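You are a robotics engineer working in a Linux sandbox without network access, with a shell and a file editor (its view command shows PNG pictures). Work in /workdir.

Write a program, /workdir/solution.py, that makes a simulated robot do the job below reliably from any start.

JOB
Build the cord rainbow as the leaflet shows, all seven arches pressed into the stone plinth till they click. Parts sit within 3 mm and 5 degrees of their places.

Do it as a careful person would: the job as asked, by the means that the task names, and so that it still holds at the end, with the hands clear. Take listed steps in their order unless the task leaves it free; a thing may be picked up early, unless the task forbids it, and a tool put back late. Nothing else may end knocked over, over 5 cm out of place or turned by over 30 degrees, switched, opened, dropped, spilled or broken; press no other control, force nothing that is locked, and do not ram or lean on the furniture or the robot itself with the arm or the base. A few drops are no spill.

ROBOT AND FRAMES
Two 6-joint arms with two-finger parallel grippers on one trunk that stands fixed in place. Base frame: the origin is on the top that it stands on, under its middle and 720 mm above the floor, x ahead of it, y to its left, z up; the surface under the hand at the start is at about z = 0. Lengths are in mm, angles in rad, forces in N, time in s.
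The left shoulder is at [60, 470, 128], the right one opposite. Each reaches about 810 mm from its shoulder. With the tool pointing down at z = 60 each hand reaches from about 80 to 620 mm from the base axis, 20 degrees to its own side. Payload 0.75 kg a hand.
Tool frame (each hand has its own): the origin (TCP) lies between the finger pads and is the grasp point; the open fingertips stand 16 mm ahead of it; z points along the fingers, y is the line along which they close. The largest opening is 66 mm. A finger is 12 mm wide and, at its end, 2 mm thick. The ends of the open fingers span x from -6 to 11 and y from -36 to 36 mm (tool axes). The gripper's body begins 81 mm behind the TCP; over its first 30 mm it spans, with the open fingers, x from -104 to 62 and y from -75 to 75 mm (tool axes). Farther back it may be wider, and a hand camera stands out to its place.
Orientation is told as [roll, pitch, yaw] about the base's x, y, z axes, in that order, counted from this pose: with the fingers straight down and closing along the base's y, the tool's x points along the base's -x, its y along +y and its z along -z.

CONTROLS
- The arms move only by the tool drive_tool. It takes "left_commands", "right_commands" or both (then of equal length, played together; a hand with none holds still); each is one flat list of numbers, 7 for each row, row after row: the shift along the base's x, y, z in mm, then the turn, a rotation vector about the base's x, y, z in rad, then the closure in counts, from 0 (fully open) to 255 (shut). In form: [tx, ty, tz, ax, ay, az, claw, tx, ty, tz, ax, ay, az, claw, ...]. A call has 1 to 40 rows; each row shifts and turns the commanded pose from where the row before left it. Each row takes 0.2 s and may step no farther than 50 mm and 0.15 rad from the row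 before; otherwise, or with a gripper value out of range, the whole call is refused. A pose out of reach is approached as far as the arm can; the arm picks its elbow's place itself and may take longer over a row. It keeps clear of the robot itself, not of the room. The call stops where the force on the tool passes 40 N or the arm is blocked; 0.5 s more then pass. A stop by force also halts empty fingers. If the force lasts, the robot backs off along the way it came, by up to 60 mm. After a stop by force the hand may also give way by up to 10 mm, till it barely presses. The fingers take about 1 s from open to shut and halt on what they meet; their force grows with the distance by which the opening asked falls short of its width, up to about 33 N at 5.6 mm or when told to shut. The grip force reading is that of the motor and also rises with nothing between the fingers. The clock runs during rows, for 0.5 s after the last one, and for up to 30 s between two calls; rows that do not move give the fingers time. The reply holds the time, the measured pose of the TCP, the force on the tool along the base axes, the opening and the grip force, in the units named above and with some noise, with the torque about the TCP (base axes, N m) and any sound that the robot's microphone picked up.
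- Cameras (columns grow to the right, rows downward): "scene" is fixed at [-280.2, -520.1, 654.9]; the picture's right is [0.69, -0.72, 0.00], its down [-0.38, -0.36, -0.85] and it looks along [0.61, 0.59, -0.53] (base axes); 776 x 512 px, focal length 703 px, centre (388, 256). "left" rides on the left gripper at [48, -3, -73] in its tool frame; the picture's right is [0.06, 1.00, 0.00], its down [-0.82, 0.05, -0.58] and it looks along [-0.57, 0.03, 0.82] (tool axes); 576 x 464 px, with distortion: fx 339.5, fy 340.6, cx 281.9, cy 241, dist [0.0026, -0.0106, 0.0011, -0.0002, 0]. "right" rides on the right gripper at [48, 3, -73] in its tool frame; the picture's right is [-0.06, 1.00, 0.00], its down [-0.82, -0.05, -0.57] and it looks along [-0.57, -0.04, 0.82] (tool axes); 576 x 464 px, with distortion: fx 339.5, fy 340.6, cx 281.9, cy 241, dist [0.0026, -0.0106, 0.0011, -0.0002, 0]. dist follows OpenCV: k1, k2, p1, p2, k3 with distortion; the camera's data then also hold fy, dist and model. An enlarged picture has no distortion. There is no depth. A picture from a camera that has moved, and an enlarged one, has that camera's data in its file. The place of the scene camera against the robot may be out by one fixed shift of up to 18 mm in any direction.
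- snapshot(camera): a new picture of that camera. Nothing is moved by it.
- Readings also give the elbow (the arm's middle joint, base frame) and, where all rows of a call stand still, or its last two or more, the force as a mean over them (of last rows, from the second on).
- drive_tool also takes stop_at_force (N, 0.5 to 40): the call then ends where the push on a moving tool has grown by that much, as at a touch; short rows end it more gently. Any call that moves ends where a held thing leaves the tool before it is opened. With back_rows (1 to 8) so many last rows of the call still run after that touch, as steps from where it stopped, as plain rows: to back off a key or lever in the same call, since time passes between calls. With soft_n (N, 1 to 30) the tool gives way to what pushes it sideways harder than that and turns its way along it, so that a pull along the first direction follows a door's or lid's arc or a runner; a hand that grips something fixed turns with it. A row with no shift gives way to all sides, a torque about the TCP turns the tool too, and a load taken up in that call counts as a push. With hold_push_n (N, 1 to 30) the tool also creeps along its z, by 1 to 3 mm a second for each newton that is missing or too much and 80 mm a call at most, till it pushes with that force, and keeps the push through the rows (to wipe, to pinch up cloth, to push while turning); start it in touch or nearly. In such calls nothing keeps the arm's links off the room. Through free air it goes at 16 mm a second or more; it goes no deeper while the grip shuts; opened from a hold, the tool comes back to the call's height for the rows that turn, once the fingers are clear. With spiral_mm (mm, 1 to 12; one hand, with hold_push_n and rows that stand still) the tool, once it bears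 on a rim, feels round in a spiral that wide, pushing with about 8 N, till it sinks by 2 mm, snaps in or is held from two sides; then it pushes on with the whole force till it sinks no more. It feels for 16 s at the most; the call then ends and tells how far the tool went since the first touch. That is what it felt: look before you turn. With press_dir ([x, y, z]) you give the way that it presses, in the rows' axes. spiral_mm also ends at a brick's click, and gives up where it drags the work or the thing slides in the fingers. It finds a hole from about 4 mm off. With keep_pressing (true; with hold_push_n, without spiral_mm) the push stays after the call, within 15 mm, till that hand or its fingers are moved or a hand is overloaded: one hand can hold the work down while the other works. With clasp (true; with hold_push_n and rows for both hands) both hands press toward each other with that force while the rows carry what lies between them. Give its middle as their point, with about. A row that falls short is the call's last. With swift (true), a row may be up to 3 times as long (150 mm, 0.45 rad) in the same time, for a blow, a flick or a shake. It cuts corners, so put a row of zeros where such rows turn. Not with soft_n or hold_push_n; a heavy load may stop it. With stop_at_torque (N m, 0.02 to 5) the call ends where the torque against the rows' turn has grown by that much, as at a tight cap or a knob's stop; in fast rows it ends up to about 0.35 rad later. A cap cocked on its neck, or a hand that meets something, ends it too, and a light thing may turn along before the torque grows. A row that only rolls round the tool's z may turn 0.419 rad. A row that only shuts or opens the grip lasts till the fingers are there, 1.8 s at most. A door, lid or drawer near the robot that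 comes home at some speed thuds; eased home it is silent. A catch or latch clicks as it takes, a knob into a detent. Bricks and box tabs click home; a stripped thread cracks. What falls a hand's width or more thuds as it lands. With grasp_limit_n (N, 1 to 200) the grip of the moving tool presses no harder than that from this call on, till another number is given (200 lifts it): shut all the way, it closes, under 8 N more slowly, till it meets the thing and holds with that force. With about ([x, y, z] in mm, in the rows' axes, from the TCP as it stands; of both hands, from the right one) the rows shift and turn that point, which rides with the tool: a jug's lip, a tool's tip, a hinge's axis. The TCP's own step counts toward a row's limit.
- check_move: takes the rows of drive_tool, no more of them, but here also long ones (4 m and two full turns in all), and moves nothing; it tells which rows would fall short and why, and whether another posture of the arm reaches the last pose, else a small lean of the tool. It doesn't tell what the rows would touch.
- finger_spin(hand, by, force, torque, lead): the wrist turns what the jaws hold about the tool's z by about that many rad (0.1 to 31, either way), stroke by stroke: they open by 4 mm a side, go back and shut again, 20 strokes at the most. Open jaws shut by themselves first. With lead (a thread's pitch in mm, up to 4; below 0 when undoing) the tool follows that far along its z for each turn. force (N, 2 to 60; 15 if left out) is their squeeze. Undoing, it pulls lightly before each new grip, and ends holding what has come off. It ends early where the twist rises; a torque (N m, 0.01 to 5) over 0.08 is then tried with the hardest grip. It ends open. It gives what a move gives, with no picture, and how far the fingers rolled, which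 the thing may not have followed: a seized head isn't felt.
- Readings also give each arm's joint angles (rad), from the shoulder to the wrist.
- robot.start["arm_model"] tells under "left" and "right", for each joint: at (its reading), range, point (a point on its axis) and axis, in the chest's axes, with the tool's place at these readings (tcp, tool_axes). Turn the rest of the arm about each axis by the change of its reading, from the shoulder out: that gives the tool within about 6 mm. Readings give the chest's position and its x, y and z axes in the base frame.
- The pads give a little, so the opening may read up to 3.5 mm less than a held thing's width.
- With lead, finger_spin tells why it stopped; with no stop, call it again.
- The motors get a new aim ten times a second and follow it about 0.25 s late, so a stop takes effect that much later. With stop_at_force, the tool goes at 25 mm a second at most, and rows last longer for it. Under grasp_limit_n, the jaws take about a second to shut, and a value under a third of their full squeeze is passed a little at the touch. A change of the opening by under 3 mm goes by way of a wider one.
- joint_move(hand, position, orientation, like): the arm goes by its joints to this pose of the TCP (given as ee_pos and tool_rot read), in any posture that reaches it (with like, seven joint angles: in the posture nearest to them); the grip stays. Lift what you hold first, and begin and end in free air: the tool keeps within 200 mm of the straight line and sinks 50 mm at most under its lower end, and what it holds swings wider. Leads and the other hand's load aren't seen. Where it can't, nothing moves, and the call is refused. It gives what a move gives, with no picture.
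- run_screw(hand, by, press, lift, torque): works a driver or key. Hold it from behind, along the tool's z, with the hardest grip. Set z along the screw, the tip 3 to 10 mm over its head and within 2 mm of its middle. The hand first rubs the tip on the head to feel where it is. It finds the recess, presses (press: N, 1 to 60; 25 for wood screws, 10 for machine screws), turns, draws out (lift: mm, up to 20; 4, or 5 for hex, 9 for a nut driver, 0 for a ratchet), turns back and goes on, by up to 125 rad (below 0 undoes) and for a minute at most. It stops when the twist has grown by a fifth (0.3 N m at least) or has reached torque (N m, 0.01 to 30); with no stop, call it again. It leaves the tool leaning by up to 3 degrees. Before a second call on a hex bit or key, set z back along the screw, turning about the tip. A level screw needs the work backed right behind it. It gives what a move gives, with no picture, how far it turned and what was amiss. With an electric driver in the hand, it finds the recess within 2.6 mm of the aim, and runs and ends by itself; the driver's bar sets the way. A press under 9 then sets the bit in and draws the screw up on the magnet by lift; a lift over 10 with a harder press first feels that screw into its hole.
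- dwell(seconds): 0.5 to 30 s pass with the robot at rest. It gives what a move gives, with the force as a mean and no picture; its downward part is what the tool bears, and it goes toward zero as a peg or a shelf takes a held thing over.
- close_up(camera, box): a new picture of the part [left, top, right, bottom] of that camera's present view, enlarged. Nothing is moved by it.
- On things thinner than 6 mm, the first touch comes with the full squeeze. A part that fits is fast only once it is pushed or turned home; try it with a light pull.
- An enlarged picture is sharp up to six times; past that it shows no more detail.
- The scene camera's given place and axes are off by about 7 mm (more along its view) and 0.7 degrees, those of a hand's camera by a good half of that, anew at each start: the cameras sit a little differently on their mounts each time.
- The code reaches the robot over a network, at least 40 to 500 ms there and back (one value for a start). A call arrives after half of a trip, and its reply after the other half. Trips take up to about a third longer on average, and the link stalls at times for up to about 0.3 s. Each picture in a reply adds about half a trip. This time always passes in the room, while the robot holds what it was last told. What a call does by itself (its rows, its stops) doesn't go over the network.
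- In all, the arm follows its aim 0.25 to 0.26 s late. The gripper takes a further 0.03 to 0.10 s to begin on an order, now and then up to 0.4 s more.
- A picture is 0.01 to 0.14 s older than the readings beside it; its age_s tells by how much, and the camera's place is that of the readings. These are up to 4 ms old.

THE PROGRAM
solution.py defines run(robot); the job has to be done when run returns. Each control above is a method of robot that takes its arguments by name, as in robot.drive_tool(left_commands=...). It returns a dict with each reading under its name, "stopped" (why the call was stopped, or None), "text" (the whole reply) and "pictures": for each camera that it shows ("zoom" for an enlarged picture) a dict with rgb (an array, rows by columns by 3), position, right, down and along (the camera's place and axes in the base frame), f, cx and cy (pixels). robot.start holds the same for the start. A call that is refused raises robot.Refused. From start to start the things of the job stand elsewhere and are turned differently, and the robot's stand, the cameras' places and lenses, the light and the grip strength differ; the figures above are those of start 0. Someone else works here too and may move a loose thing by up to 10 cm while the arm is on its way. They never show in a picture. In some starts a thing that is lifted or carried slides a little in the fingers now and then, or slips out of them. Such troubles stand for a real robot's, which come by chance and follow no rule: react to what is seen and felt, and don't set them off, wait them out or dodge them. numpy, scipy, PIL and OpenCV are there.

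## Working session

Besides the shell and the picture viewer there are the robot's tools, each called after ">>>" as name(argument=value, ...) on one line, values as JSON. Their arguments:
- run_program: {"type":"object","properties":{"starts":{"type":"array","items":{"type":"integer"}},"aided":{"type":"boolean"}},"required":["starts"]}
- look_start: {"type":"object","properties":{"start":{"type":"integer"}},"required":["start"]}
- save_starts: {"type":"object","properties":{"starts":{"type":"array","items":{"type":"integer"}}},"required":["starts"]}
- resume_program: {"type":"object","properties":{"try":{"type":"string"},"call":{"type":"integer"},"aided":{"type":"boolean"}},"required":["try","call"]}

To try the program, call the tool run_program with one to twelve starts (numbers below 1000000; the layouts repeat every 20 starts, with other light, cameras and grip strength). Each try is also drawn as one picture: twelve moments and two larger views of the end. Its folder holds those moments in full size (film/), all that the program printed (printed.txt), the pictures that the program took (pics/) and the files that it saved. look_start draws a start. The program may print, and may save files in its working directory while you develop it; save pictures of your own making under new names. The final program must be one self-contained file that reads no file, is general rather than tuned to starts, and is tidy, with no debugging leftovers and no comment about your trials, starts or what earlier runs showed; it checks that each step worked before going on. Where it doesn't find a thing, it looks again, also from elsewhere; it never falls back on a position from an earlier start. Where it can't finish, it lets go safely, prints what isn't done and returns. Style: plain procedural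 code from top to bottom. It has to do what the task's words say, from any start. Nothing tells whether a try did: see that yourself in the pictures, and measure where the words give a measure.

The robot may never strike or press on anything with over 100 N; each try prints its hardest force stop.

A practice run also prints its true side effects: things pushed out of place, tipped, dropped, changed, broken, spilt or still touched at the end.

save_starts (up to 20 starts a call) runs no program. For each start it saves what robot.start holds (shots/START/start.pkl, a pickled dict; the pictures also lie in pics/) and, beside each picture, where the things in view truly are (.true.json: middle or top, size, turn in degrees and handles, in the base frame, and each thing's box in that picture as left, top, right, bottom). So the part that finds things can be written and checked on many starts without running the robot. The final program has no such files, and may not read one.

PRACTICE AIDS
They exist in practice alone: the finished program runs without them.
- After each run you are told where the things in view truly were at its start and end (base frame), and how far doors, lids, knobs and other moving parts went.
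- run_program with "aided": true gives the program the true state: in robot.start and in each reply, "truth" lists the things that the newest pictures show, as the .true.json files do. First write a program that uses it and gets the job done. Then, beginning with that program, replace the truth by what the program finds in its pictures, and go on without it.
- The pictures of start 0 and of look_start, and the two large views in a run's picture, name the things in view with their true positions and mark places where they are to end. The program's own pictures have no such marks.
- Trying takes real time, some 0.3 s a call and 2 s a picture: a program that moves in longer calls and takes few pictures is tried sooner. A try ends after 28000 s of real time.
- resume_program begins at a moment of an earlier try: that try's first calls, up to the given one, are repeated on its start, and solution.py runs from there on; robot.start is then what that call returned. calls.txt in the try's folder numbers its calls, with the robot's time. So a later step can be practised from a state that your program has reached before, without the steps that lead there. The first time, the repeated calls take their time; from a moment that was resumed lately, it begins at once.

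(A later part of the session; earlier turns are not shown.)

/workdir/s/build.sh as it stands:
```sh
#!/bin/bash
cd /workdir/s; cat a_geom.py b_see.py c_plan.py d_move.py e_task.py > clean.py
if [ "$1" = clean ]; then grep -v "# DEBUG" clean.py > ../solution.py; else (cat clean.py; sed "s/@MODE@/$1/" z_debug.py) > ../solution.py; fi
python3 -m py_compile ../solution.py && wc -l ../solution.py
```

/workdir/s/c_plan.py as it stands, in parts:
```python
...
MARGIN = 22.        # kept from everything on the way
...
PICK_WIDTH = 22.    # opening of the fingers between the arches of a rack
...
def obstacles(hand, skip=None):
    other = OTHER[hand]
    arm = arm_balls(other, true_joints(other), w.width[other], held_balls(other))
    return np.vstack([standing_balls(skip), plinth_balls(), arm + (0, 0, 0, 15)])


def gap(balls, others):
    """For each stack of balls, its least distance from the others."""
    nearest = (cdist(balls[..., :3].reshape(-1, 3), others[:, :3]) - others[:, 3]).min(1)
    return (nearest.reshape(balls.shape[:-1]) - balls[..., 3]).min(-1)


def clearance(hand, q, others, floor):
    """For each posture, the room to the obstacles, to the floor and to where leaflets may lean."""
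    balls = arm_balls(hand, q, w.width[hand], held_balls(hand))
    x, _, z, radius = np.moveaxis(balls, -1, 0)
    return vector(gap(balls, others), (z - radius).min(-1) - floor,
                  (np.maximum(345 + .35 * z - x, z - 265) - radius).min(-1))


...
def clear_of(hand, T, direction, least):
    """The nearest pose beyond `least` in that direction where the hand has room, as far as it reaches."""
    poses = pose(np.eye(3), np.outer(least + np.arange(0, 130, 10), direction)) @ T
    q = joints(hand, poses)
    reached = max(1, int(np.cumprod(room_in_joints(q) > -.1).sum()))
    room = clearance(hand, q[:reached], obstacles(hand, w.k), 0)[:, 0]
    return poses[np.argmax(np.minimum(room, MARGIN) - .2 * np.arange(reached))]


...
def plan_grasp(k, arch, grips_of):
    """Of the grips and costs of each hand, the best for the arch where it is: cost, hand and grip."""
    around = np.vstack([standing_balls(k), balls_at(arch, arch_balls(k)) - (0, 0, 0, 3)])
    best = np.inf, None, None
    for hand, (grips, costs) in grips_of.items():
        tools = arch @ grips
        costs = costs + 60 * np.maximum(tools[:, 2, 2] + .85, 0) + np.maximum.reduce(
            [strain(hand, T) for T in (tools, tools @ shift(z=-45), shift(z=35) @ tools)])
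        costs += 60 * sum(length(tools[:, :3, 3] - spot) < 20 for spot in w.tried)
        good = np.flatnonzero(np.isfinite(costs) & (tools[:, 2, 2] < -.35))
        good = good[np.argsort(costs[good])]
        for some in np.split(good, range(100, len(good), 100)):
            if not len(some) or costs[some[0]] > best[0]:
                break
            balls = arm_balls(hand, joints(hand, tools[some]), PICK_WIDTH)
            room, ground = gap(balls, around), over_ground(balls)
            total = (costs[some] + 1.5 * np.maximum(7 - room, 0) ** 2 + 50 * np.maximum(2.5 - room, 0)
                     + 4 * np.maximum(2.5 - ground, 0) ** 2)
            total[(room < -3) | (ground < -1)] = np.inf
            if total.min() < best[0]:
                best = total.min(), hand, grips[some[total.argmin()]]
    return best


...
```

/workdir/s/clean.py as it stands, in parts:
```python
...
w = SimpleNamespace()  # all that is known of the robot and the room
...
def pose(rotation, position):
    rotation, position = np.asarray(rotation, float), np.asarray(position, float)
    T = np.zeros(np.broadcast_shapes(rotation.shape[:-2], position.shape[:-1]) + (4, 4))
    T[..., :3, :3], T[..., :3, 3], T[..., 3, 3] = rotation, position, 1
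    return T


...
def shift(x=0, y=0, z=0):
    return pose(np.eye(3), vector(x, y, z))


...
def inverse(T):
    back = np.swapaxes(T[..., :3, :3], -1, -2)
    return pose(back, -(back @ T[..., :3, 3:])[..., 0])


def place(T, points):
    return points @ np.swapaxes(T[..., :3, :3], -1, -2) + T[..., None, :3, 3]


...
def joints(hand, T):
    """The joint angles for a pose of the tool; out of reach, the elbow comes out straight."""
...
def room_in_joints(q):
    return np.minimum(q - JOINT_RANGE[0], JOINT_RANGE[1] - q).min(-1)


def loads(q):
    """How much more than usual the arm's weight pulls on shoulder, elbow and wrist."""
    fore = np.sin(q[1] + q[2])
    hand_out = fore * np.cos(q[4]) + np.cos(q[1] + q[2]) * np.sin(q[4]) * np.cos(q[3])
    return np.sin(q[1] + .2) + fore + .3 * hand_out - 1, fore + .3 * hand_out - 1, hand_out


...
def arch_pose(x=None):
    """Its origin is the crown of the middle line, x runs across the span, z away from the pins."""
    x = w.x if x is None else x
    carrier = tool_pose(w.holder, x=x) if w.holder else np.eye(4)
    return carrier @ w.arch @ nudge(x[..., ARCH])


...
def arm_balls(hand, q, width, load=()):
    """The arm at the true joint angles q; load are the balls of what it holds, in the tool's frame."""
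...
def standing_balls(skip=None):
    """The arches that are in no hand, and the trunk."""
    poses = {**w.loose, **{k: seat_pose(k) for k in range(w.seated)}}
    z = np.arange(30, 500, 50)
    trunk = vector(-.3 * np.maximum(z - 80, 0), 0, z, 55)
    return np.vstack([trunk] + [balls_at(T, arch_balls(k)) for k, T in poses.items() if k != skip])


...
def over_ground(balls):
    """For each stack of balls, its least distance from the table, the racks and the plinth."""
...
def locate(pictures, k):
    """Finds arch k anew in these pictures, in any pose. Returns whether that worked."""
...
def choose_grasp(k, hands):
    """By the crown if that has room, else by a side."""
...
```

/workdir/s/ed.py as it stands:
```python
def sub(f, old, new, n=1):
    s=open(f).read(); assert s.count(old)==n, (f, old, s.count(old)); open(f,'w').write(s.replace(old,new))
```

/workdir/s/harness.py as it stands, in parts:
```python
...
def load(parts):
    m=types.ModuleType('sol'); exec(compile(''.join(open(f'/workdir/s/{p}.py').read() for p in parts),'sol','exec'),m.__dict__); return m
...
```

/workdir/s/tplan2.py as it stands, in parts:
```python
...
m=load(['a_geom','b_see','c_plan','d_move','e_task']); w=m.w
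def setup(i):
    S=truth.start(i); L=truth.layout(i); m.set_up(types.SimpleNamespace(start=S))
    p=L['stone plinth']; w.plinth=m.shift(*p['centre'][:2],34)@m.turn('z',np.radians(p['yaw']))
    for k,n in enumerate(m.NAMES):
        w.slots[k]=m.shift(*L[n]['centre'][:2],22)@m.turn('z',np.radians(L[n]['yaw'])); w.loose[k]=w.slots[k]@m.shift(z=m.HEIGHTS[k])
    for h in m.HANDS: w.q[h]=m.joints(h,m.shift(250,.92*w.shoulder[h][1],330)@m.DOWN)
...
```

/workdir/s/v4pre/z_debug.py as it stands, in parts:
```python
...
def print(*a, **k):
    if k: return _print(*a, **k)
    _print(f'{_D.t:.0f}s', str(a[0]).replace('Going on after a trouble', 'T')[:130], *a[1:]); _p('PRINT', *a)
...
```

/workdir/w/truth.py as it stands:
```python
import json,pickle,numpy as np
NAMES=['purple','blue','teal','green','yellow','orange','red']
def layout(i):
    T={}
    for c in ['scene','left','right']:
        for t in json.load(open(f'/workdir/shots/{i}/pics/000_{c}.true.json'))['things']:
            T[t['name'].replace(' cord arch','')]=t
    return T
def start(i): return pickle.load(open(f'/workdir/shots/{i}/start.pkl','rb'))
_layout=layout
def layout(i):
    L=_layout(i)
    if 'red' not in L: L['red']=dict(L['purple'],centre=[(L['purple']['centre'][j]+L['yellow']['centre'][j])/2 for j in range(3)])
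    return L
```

```bash
cd /workdir/runs; awk '/FORCED DROP/{p=1} p{print; n++} n>62{exit}' 023_start70/log.txt | cut -c1-200
```

```text
 300.6 #150 FORCED DROP 3 (np.float64(1.5797224153048361), array([54.6, 54.5]))
 302.2 #151 PRINT Going on after a trouble: the green arch slipped out.
 302.2 #151 > pick 3
 302.2 #151 > search_table 3
 307.7 #152 go r [ 249.9 -433.2  329.6] err [-0.1 -0.8 -0.4] 0.3deg w 66.1
 310.0 #153 open l 66 -> 65.4 0.1 shifted [-0.4  0.4  0.3]
 312.1 #154 go l [248.4 216.4 306.6] err [ 2.8 -0.9 -0.6] 0.5deg w 65.4
 317.2 #156 go l [367.2 405.3 287.8] err [0.9 1.2 1. ] 0.3deg w 65.4
 325.8 #158 go l [317.3  44.8 246.4] err [2.3 0.8 2.1] 0.4deg w 65.4
 332.0 #160 go l [ 91.5 275.3 271.9] err [ 1.1 -0.3  2.3] 0.3deg w 65.4
 332.0 #161 > spot_arches
 332.0 #161 < spot_arches missing [4, 6] {4: [399, 537], 5: [266, -19], 6: [386, 500]}
 332.0 #161 > locate 3
 332.0 #161 search_anyhow [97. 16. 99. 60.] [336.  156.5  45.2] tilt 145 truth [ 333.  164.   45. -177.  141.]
 332.0 #161 track l  ok arch:64/64/67 legs 5/6,4/6 sur3 dtips [ 1.9  5.9 -3.7  2.2  7.6 -1.9]
 332.0 #161 track l  BAD ['arch'] arch:5/6/17 legs 0/6,0/0 sur0 dtips [0. 0. 0. 0. 0. 0.]
 332.0 #161 track l  ok arch:67/67/67 legs 6/6,6/6 sur2 dtips [-0.4 -0.3  0.8 -0.3 -0.   1.3]
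 332.0 #161 track l  BAD ['arch'] arch:7/7/7 legs 0/0,0/0 sur0 dtips [0. 0. 0. 0. 0. 0.]
 332.0 #161 < locate True
 332.0 #161 > plan_grasp 3
 332.0 #161 < plan_grasp inf None 
 332.0 #161 > plan_grasp 3
 332.0 #161 < plan_grasp 5.5 left at [-42.8  -7.8 -23.5] z [-38.9  86.6  31.5]
 336.6 #162 go l [209.7 144.9 266.6] err [1.  0.8 0.7] 0.3deg w 65.4
 336.6 #163 track l  ok arch:65/65/67 legs 5/6,5/6 sur0 dtips [-1.3  0.8 -0.  -1.4 -0.  -0.7]
 336.6 #163 > plan_grasp 3
 336.6 #163 < plan_grasp inf None 
 336.6 #163 > plan_grasp 3
 336.6 #163 < plan_grasp 5.3 left at [-42.8  -7.8 -23.5] z [-38.9  86.6  31.5]
 336.6 #163 > grasp left
 339.2 #164 open l 22.0 -> 22.2 0.1 shifted [-1.5 -1.1 -0.2]
 346.4 #165 go l [336.3  70.6 141.1] err [-0.4  0.2  0.1] 0.2deg w 22.2
 346.4 #166 track l  ok near arch:39/39/40 sur1 dtips [ 0.9 -0.5 -0.7  1.   0.2 -0.2]
 349.8 #167 STOPPED stopped in row 13 (left hand): the force on the tool passed its limit at 42 N (the readings are from after the stop); the commanded pose is now the measured one {'left': ([360.1, 1
 349.8 #167 TRUTH CHANGE orange cord arch [266. -16.  78. -12.   0.] -> [269.  -4.  78. -12.  10.]
 349.8 #167 TRUTH CHANGE arch rack124.0 [ 257.  -59.   11. -102.    0.] -> [ 257.  -58.   13. -102.    1.]
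 349.8 #167 > anchor left
 350.7 #168 TRUTH CHANGE arch rack124.0 [ 257.  -58.   13. -102.    1.] -> [ 257.  -59.   11. -102.    0.]
 350.7 #168 > anchor right
 351.5 #169 TRUTH CHANGE orange cord arch [269.  -4.  78. -12.  10.] -> [269.  -6.  78. -12.  10.]
 351.5 #169 PRINT Going on after a trouble: stopped in row 13 (left hand): the force on the tool passed its limit at 42 N (the readings are from after the stop); the commanded pose is now the measured
 351.5 #169 > back_off left
 353.4 #170 TRUTH CHANGE orange cord arch [269.  -6.  78. -12.  10.] -> [267. -16.  78. -12.   0.]
 353.4 #170 straight l 35.0 err [-0.2 -0.3  0.4] 0.4deg  F [-8.1, 19.1, -5.4] w 22.2
 353.4 #170 > pick 3
 353.4 #170 > plan_grasp 3
 353.4 #170 < plan_grasp inf None 
 353.4 #170 > plan_grasp 3
 353.4 #170 < plan_grasp 9.3 left at [ 60.9  -9.5 -50.2] z [-6.6 94.  33.6]
 355.8 #171 open l 66 -> 65.4 0.0 shifted [-0.3  0.2 -0.1]
 358.9 #172 go l [335.2  80.1 241.8] err [0.4 0.5 4.3] 0.4deg w 65.4
 358.9 #173 track l  ok arch:66/66/67 legs 5/6,6/6 sur1 dtips [ 0.9 -0.7 -0.3  1.1 -0.9  1.4]
 358.9 #173 > plan_grasp 3
 358.9 #173 < plan_grasp inf None 
 358.9 #173 > plan_grasp 3
 358.9 #173 < plan_grasp 11.3 left at [ 64.5  -9.2 -65.2] z [-24.3  90.8  34.2]
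 358.9 #173 > grasp left
 361.5 #174 open l 22.0 -> 22.1 0.1 shifted [-1.  -0.2 -1. ]
 365.9 #175 go l [263.2 116.9 136.7] err [ 0.4 -0.7 -0.9] 0.3deg w 22.1
 365.9 #176 track l  ok near arch:51/51/53 sur1 dtips [-0.   0.3 -0.3  0.   0.9 -0. ]
 368.7 #177 TRUTH CHANGE orange cord arch [267. -16.  78. -12.   0.] -> [268. -10.  78. -12.   6.]
 368.7 #177 straight l 61.4 err [ 0.5 -6.9 16.4] 3.1deg  F [1.8, -10.9, 14.3] w 22.1
 368.7 #177 PRINT Going on after a trouble: the left hand is blocked.
```

```bash
cd /workdir/runs; awk '/FORCED DROP/{p=1} p{print; n++} /turned in the fingers/{m=1} m{j++} j>25{exit}' 023_start68/log.txt | grep -v -E "open|plan_grasp 3$" | cut -c1-200
```

```text
 318.6 #171 FORCED DROP 3 (np.float64(2.298168382864617), array([51.2, 50.7]))
 320.6 #172 PRINT Going on after a trouble: the green arch slipped out.
 320.6 #172 > pick 3
 320.6 #172 > search_table 3
 326.0 #173 go r [ 251.8 -434.2  329.9] err [ 1.8 -1.8 -0.1] 0.2deg w 19.1
 328.1 #174 go l [156.9 353.2 270.9] err [1.4 2.4 1.3] 0.5deg w 65.8
 335.1 #176 go l [339.2 169.5 293.7] err [ 1.5 -0.3  0.8] 0.2deg w 65.8
 343.2 #178 go l [108.  136.6 288.2] err [ 2.2 -0.1  0.2] 0.3deg w 65.8
 347.2 #180 go l [232.7  30.4 224. ] err [-0.5 -1.5 -0.5] 0.1deg w 65.8
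 347.2 #181 > spot_arches
 347.2 #181 < spot_arches missing [4, 6] {4: [329, 486], 5: [326, -34], 6: [339, 444]}
 347.2 #181 > locate 3
 347.2 #181 search_anyhow [98. 98. 99. 66.] [190.6 185.2  28.2] tilt 121 truth [183. 182.  28.  32. 116.]
 347.2 #181 track l  ok arch:67/67/67 legs 6/6,6/6 sur4 dtips [ 1.9 -1.7 -4.9  2.1 -5.5 -1.5]
 347.2 #181 track l  ok arch:65/65/67 legs 5/6,5/6 sur1 dtips [-0.3 -1.1 -1.6 -0.4 -0.1 -1.2]
 347.2 #181 track l  ok arch:67/67/67 legs 6/6,6/6 sur1 dtips [-0.1 -0.5  0.7 -0.2  0.1 -0. ]
 347.2 #181 track l  ok arch:34/34/37 legs 0/0,4/6 sur1 dtips [-0. -0.  0. -0. -0.  0.]
 347.2 #181 < locate True
 347.2 #181 < plan_grasp inf None 
 347.2 #181 < plan_grasp 1.8 left at [ 53.    7.8 -39.5] z [ 44.9 -86.6  21.9]
 350.2 #182 go l [151.5  44.8 226.1] err [-1.  -0.1 -1.7] 0.2deg w 65.8
 350.2 #183 track l  ok arch:64/64/67 legs 5/6,4/6 sur0 dtips [ 0.4 -0.2 -0.1  0.4 -0.3 -0.2]
 350.2 #183 < plan_grasp inf None 
 350.2 #183 < plan_grasp 1.8 left at [ 53.    7.8 -39.5] z [ 44.9 -86.6  21.9]
 350.2 #183 > grasp left
 359.7 #185 go l [153.  182.8  64.8] err [ 0.7  0.7 -1. ] 0.3deg w 22.6
 359.7 #186 track l  ok near arch:26/26/26 sur1 dtips [-0.4 -0.1  0.3 -0.4  0.4  0.1]
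 361.4 #187 straight l 22.1 err [ 0.7  1.  -0.5] 0.3deg  F [2.1, -0.8, 6.8] w 22.6
 361.4 #188 track l  ok near arch:26/26/26 sur0 dtips [-0.  -0.   0.  -0.   0.1 -0.1]
 363.2 #189 straight l 18.9 err [ 0.1  0.7 -0.5] 0.3deg  F [1.7, 0.7, 5.7] w 22.6
 364.6 #190 < grasp True
 364.6 #190 > way_out left 3
 364.6 #190 < way_out [0.1 0.3 0.9]
 367.8 #191 straight l 20.0 err [ 0.9 -0.8 -0.7] 0.2deg pins [-49.3  12.1  38.1 -49.5  17.3  35.4] F [-2.3, -1.4, -10.5] w 11.4
 370.7 #192 straight l 80.0 err [2.1 0.3 0.6] 0.1deg  F [-1.2, -1.6, -9.5] w 11.4
 370.7 #192 > find_held 3
 375.7 #193 go l [241.5  70.7 288.8] err [ 1.5  0.2 -1.2] 0.3deg w 11.4
 382.4 #195 go r [ 239.9 -200.8  381.6] err [-0.5 -2.3 -1.7] 0.3deg w 65.3
 386.8 #197 go r [ 71.7 -17.2 382.9] err [-1.  -0.2 -1.8] 0.3deg w 65.3
 393.7 #199 go r [403.5 -97.4 347.3] err [-0.5 -3.1 -1.8] 0.4deg w 65.3
 396.8 #201 go r [ 227.8 -106.9  481.6] err [ 0.8 -3.1  0.4] 0.2deg w 65.3
 396.8 #202 > locate 3
 396.8 #202 search_anyhow [87. 74. 45. 65.] [227.  117.3 309.2] tilt 101 truth [220. 117. 309. 121. 103.]
 396.8 #202 track r  ok arch:51/51/51 legs 0/0,6/6 sur1 dtips [ 1.2 -2.8  1.6 -0.8 -3.5  2.9] held [57.3 27.1 -9.6] [ 2.4 -0.8  0.9]
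 396.8 #202 track r  ok arch:52/52/52 legs 6/6,0/0 sur6 dtips [ 2.3  2.5  0.8  1.7  3.  -0.2] held [ 57.2  30.8 -10.4] [ 2.3 -1.2  0.4]
 396.8 #202 track r  ok arch:16/16/19 legs 4/6,5/6 sur0 dtips [-0.2 -0.   0.2  0.1  0.   0.1] held [ 57.1  30.7 -10.3] [ 2.4 -1.1  0.4]
 396.8 #202 track r  ok arch:28/28/31 legs 0/0,6/6 sur2 dtips [-0.4 -0.3 -0.5 -0.7 -0.4 -0.4] held [ 57.5  30.1 -10.3] [ 2.2 -1.1  0.5]
 396.8 #202 < locate True
 396.8 #202 > hand_over 3
 396.8 #202 > plan_hand_over
 396.8 #202 < plan_hand_over [-1.   0.3  1.4 -1.1  1.  -0.6] at [2.2 4.4 9.7] z [-45.3 -42.3 -78.5]
 403.4 #203 go r [ 248.2 -435.   330.1] err [-1.8 -2.6  0.1] 0.3deg w 65.3
 407.1 #204 go l [242.5 -61.2 258.3] err [-2.  -0.8  4.3] 0.5deg w 11.1
 415.4 #205 go r [ 247.1 -132.8  422.5] err [ 0.1 -0.8  0.6] 0.5deg w 65.3
 415.4 #206 track r  ok arch:54/54/55 legs 2/3,6/6 sur4 dtips [-1.8  0.3  0.6  0.7  0.8  3.7] held [58.3 30.2 -8.9] [ 3.5 -1.   2.3]
 419.4 #207 go r [382.1 -95.5 294.8] err [ 0.  -2.4  0.8] 0.5deg w 65.3
 419.4 #208 track r  ok arch:16/16/19 legs 4/6,5/6 sur3 dtips [-0.5  0.2 -1.2 -0.6  0.2 -1.1] held [58.5 30.7 -8.8] [ 3.2 -1.1  2.4]
 419.4 #208 > grasp right
 425.9 #210 go r [167.3 -56.  323.6] err [ 0.  -3.6 -1.8] 0.2deg w 22.5
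 427.2 #211 straight r 4.0 err [ 0.2 -3.1 -0.6] 0.4deg  F [-2.2, -11.8, -10.5] w 22.5
 428.4 #212 straight r 3.2 err [-0.2 -0.2 -0.2] 0.1deg  F [-3.5, -11.9, -9.1] w 22.5
 428.4 #213 track r  ok near arch:46/46/46 sur2 dtips [ 0.7 -0.7  0.2 -0.1 -0.5  0.8] held [58.6 30.9 -8.8] [ 3.5 -1.6  2.4]
 430.8 #214 straight r 42.1 err [ 0.8 -1.4 -2.6] 0.4deg  F [0.1, 2.9, 7.3] w 22.5
 432.1 #215 straight r 3.1 err [ 0.5  0.3 -2.3] 0.2deg  F [-0.6, -8.8, -4.3] w 22.5
 433.4 #216 straight r 2.4 err [-1.1  1.1  1.4] 0.4deg  F [-2.7, -13.0, -8.6] w 22.5
 434.6 #217 straight r 2.1 err [ 0.9 -0.4 -1.5] 0.3deg  F [0.3, 1.8, 4.7] w 22.5
 435.9 #218 straight r 1.8 err [0.6 0.7 1.7] 0.2deg  F [-0.6, -10.5, -5.8] w 22.5
 435.9 #219 track r  ok near arch:36/36/36 sur4 dtips [ 0.1  0.2 -0.3  0.2  0.2 -0.5] held [58.4 31.2 -8.8] [ 3.6 -1.5  2.3]
 437.6 #220 straight r 19.2 err [-1.1 -0.6  0.5] 0.4deg  F [0.3, 2.1, 6.3] w 22.5
 438.9 #221 straight r 1.4 err [ 0.3  0.6 -2.6] 0.3deg  F [-1.4, -5.3, -2.1] w 22.5
 440.2 #222 straight r 2.7 err [ 0.1 -2.2  3.6] 0.4deg  F [0.2, 3.7, -4.4] w 22.5
 441.5 #223 straight r 4.2 err [-0.5  0.3  0.7] 0.1deg  F [-2.2, -12.6, -6.7] w 22.5
 442.9 #224 < grasp True
 446.6 #226 straight l 50.0 err [-0.  -0.7 -1.9] 0.3deg  F [10.5, -14.3, 2.3] w 21.9
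 450.7 #227 go l [251.2 432.3 330. ] err [ 1.2 -0.1  0. ] 0.2deg w 21.9
 450.7 #227 > insert right 3
 458.0 #229 go l [278.7 406.7 325.2] err [ 0.8 -1.6 -0. ] 0.3deg w 65.4
 458.0 #230 track l  ok plinth:118/118/119 2:41/41/41 sur1
 464.2 #231 go r [272.1 151.9 204.4] err [-0.3 -1.4 -0.8] 0.4deg w 10.7
 464.2 #231 > check_held right 3
 464.2 #232 track l  BAD ['plinth', 2, 'arch'] plinth:117/118/118 2:24/24/27 arch:56/56/56 legs 6/6,6/6 sur107 dtips [0. 0. 0. 0. 0. 0.] held [ 3.7  0.  10.6] [0. 0. 0.]
 464.2 #232 track l  ok plinth:117/118/119 2:26/26/41 sur1
 464.2 #232 track l  BAD ['arch'] arch:56/56/56 legs 6/6,6/6 sur105 dtips [0. 0. 0. 0. 0. 0.] held [ 3.7  0.  10.6] [0. 0. 0.]
 464.2 #232 track l  ok arch:53/53/53 legs 6/6,6/6 sur8 dtips [ 4.2  6.   2.5  3.  13.7  6.8] held [ 8.3 -3.2 12. ] [ 5.1 -1.4  3.8]
 464.2 #232 < check_held False
 470.0 #233 go l [ 72.1 201.  221.4] err [-0.8 -1.6 -2.6] 0.3deg w 65.4
 470.0 #233 > check_held right 3
 470.0 #234 track l  ok plinth:93/94/98 2:28/28/29 arch:54/55/56 legs 6/6,6/6 sur13 dtips [2.4 3.4 2.7 1.9 5.6 3.7] held [ 5.  -0.6 12.1] [ 5.7 -1.6  4.8]
 470.0 #234 < check_held True
 474.1 #235 go l [196.9 324.8 282.6] err [-1.3 -2.4 -1.6] 0.1deg w 65.4
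 474.1 #235 > check_held right 3
 474.1 #236 track l  ok plinth:113/116/120 2:37/37/37 arch:60/60/60 legs 6/6,6/6 sur4 dtips [0.  0.1 0.2 0.  0.2 0. ] held [ 4.7 -0.6 12.2] [ 5.9 -1.5  4.9]
 474.1 #236 < check_held True
 474.1 #237 track r  ok near arch:5/5/5 sur0 dtips [0. 0. 0. 0. 0. 0.] held [ 4.9 -0.  12. ] [ 5.9 -1.5  4.9]
 474.1 #237 PRINT Going on after a trouble: the green arch has turned in the fingers.
 474.1 #237 > find_held 3
 478.6 #238 go l [250.4 431.7 330.4] err [ 0.4 -0.7  0.4] 0.3deg w 65.4
 483.2 #239 go r [240.  -71.1 289.2] err [ 0.  -0.6 -0.8] 0.3deg w 10.7
 487.4 #240 go l [195.7 202.7 376.4] err [-0.3  1.3 -0.4] 0.4deg w 65.4
 493.1 #242 go l [410.  130.1 301.6] err [2.  1.  0.4] 0.4deg w 65.4
 499.6 #244 go l [ 93.1  39.4 394.4] err [ 1.5  3.1 -0.1] 0.2deg w 65.4
 503.2 #246 go l [ 74.8 131.2 231.3] err [-0.4  2.  -1.1] 0.5deg w 65.4
 503.2 #247 > locate 3
 503.2 #247 search_anyhow [95. 89. 94. 91.] [208.4 -82.6 235.1] tilt 32 truth [201. -83. 237.  -1.  32.]
 503.2 #247 track l  ok arch:58/59/60 legs 6/6,6/6 sur0 dtips [ 0.8  1.6 -0.   0.   0.5 -0.2] held [ 5.7  1.5 15.3] [ 0.1  0.2 -0.6]
 503.2 #247 track l  ok arch:44/44/60 legs 6/6,6/6 sur2 dtips [-0.1 -0.2  0.8 -0.6  0.3 -0.3] held [ 5.1  0.6 15.4] [ 0.5  0.8 -0.4]
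 503.2 #247 track l  ok arch:53/54/61 legs 6/6,6/6 sur7 dtips [-0.8  0.2  0.4 -0.9  0.6 -0.1] held [ 5.6 -0.5 15.3] [ 1.1  1.  -0.2]
 503.2 #247 track l  ok arch:59/60/62 legs 6/6,5/6 sur15 dtips [ 0.6 -1.4 -1.2  1.4 -1.4  0.1] held [ 5.1 -1.1 15.2] [ 1.1  0.3 -0.2]
 503.2 #247 < locate True
 503.2 #247 > hand_over 3
 503.2 #247 > plan_hand_over
 503.2 #247 > plan_hand_over
 503.2 #247 < plan_hand_over [ 1.  -0.1  1.6  0.2  1.1  1.6] at [-59.    7.8 -31.1] z [ 45.3 -86.6 -21.2]
 510.3 #248 go l [251.1 431.5 331.5] err [ 1.1 -0.9  1.5] 0.4deg w 65.4
 513.2 #249 go r [252.3 -78.  287.4] err [-0.  -2.3  1.2] 0.3deg w 10.7
 518.0 #250 go l [283.6 191.9 332.1] err [ 0.9  0.5 -1.3] 0.6deg w 65.4
 518.0 #251 track l  ok arch:54/55/61 legs 6/6,5/6 sur7 dtips [ 2.8 -0.   4.  -0.2 -0.4  1.8] held [ 4.1  0.6 14.1] [ 1.3  1.  -1.7]
 521.8 #252 go l [172.4  72.2 379.3] err [ 1.8 -0.   0.6] 0.5deg w 65.4
 521.8 #253 track l  ok arch:46/46/61 legs 6/6,4/6 sur8 dtips [-3.1 -2.7 -2.   0.4 -2.   0.5] held [ 3.6 -0.4 12.5] [0.9 0.3 0.2]
 521.8 #253 > grasp left
```

```bash
cd /workdir/s; ls ../runs/023_start70/; awk '/left hand is blocked/{p=1} p{print; n++} n>22{exit}' ../runs/023_start70/log.txt | cut -c1-200; cat > t70.py <<'E'
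from tplan2 import *
setup(10)
st,pics,k,tr=pickle.load(open('../runs/023_start70/lying_161.pkl','rb'))
vars(w).update(pickle.loads(st)); w.k=k
print(m.locate(pics,k)); w.loose[k]=m.arch_pose()
h,g=m.choose_grasp(k,['left']); T=w.loose[k]@g; print(T)
for b in range(0,130,10):
    balls=m.arm_balls(h,m.joints(h,T@m.shift(z=-b)),22); o=m.standing_balls(k)
    d=m.cdist(balls[:,:3],o[:,:3])-o[:,3]-balls[:,3:]; i,j=np.unravel_index(d.argmin(),d.shape)
    print(b,d.min().round(1),i,len(balls),m.place(m.inverse(T@m.shift(z=-b)),o[j:j+1,:3]))
E
python3 t70.py
```

```text
bad_161_1.pkl
bad_161_1.png
bad_161_2.pkl
bad_161_2.png
bad_341_3.pkl
bad_341_3.png
calls.txt
film
film.png
lag.pkl
log.txt
lying_161.pkl
lying_199.pkl
pics
printed.txt
solution.py
 368.7 #177 PRINT Going on after a trouble: the left hand is blocked.
 368.7 #177 > back_off left
 370.6 #178 straight l 35.0 err [ 0.1  0.7 -0.4] 0.4deg  F [-5.5, 15.9, -4.1] w 22.1
 370.6 #178 > pick 3
 370.6 #178 > plan_grasp 3
 370.6 #178 < plan_grasp inf None 
 370.6 #178 > plan_grasp 3
 370.6 #178 < plan_grasp 11.6 left at [-59.5  -9.2 -66.2] z [-24.3  90.8  34.2]
 372.9 #179 open l 66 -> 65.3 0.1 shifted [-0.4 -0.3 -0.5]
 376.2 #180 go l [279.7 156.1 223.4] err [ 0.1  0.8 -0.7] 0.1deg w 65.3
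 376.2 #181 track l  ok arch:65/65/67 legs 5/6,5/6 sur0 dtips [-0.2  0.4 -0.1 -0.2  1.2 -0.7]
 376.2 #181 > plan_grasp 3
 376.2 #181 < plan_grasp inf None 
 376.2 #181 > plan_grasp 3
 376.2 #181 < plan_grasp 11.6 left at [-59.5  -9.2 -66.2] z [-24.3  90.8  34.2]
 376.2 #181 > grasp left
 378.8 #182 open l 22.0 -> 22.1 0.1 shifted [-0.1  0.2 -0.1]
 382.2 #183 go l [390.8 146.1  92.5] err [0.1 0.3 0.1] 0.2deg w 22.1
 382.2 #184 track l  ok near arch:13/13/14 sur1 dtips [ 0.5 -0.4 -0.5  0.5  0.  -0.4]
 383.9 #185 straight l 22.4 err [ 0.2 -0.5 -0.1] 0.3deg  F [11.5, -17.0, -1.4] w 22.1
 383.9 #186 track l  ok near arch:11/11/12 sur2 dtips [ 0.3 -0.1 -0.1  0.3  0.1  0. ]
 385.6 #187 straight l 18.2 err [-0.4 -0.5  0.2] 0.2deg  F [10.1, -14.8, -1.8] w 22.1
 387.1 #188 open l 0 -> 10.7 33.3 shifted [-0.1 -0.3  1. ]
True
[[  0.66   0.69   0.29 378.  ]
 [  0.51  -0.7    0.5  139.21]
 [  0.55  -0.18  -0.82  25.6 ]
 [  0.     0.     0.     1.  ]]
0 30.6 61 94 [[ 32.29 -95.12 -60.58]]
10 37.7 61 94 [[ 32.29 -95.12 -50.58]]
20 30.3 81 94 [[ -77.14   42.5  -175.23]]
30 21.2 81 94 [[ -81.73   30.55 -170.94]]
40 12.0 81 94 [[ -81.73   30.55 -160.94]]
50 2.6 81 94 [[ -84.57   24.55 -153.19]]
60 -6.5 81 94 [[ -87.75   18.56 -145.01]]
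70 -15.6 81 94 [[ -87.75   18.56 -135.01]]
80 -22.9 81 94 [[ -87.75   18.56 -125.01]]
90 -23.0 81 94 [[ -91.25   12.64 -116.39]]
100 -16.5 81 94 [[ -91.25   12.64 -106.39]]
110 -7.6 81 94 [[-91.25  12.64 -96.39]]
120 1.9 81 94 [[-91.25  12.64 -86.39]]
```

```bash
cd /workdir/s; cat > e6.py <<'E'
from ed import sub
sub('c_plan.py', '''    """The nearest pose beyond `least` in that direction where the hand has room, as far as it reaches."""
    poses = pose(np.eye(3), np.outer(least + np.arange(0, 130, 10), direction)) @ T
    q = joints(hand, poses)
    reached = max(1, int(np.cumprod(room_in_joints(q) > -.1).sum()))
    room = clearance(hand, q[:reached], obstacles(hand, w.k), 0)[:, 0]
    return poses[np.argmax(np.minimum(room, MARGIN) - .2 * np.arange(reached))]
''', '''    """The nearest pose beyond `least` in that direction where the hand has room, as far as it gets."""
    farther = np.arange(0, 130, 10)
    poses = pose(np.eye(3), np.outer(least + farther, direction)) @ T
    q = joints(hand, poses)
    room = clearance(hand, q, obstacles(hand, w.k), 0)[:, 0]
    passable = np.cumprod((room_in_joints(q) > -.1) & (room > min(room[0], 5) - 2))
    return poses[np.argmax(np.where(passable, np.minimum(room, MARGIN) - .02 * farther, -np.inf))]
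''')
sub('c_plan.py', '''            balls = arm_balls(hand, joints(hand, tools[some]), PICK_WIDTH)
            room, ground = gap(balls, around), over_ground(balls)
''', '''            way_in = tools[some] @ shift(z=[[0], [-22], [-44]])
            balls = arm_balls(hand, joints(hand, way_in), PICK_WIDTH)
            room, ground = gap(balls, around).min(0), over_ground(balls[0])
''')
E
cp c_plan.py /tmp/c_old.py; python3 tplan2.py up 0 5 10 15 17; python3 e6.py; python3 tplan2.py up 0 5 10 15 17; python3 t70.py; ./build.sh clean; awk 'length>108{print FILENAME":"FNR": "length}' [a-e]_*.py
```

```text
0 l16 | r2 | l4 | r2 | l5 | r3 | l9 0s
5 l14 | r3 | l2 | r3 | l3 | r4 | l5 0s
10 l13 | l36 | l2 | l13 | l2 | l4 | l2 0s
15 l34 | r20 | l26 | r30 | l38 | r31 | l47 0s
17 l23 | r3 | l14 | r3 | l22 | r3 | l29 0s
0 l16 | r2 | l4 | r2 | l5 | r3 | l9 1s
5 l14 | r3 | l2 | r3 | l3 | r4 | l5 1s
10 l13 | l36 | l2 | l13 | l2 | l4 | l2 1s
15 l34 | r20 | l26 | r30 | l38 | r31 | l47 1s
17 l23 | r3 | l14 | r3 | l22 | r3 | l29 1s
True
[[  0.66   0.69   0.29 378.  ]
 [  0.51  -0.7    0.5  139.21]
 [  0.55  -0.18  -0.82  25.6 ]
 [  0.     0.     0.     1.  ]]
0 30.6 61 94 [[ 32.29 -95.12 -60.58]]
10 37.7 61 94 [[ 32.29 -95.12 -50.58]]
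20 30.3 81 94 [[ -77.14   42.5  -175.23]]
30 21.2 81 94 [[ -81.73   30.55 -170.94]]
40 12.0 81 94 [[ -81.73   30.55 -160.94]]
50 2.6 81 94 [[ -84.57   24.55 -153.19]]
60 -6.5 81 94 [[ -87.75   18.56 -145.01]]
70 -15.6 81 94 [[ -87.75   18.56 -135.01]]
80 -22.9 81 94 [[ -87.75   18.56 -125.01]]
90 -23.0 81 94 [[ -91.25   12.64 -116.39]]
100 -16.5 81 94 [[ -91.25   12.64 -106.39]]
110 -7.6 81 94 [[-91.25  12.64 -96.39]]
120 1.9 81 94 [[-91.25  12.64 -86.39]]
1597 ../solution.py
b_see.py:13: 109
b_see.py:70: 111
b_see.py:79: 116
b_see.py:227: 109
b_see.py:236: 110
b_see.py:281: 118
b_see.py:283: 109
b_see.py:304: 122
b_see.py:315: 112
b_see.py:356: 115
b_see.py:366: 119
c_plan.py:59: 119
c_plan.py:61: 127
c_plan.py:81: 113
c_plan.py:86: 110
c_plan.py:90: 111
c_plan.py:134: 110
c_plan.py:153: 114
c_plan.py:167: 113
c_plan.py:225: 111
d_move.py:4: 114
e_task.py:81: 109
e_task.py:270: 113
e_task.py:319: 109
e_task.py:514: 112
```

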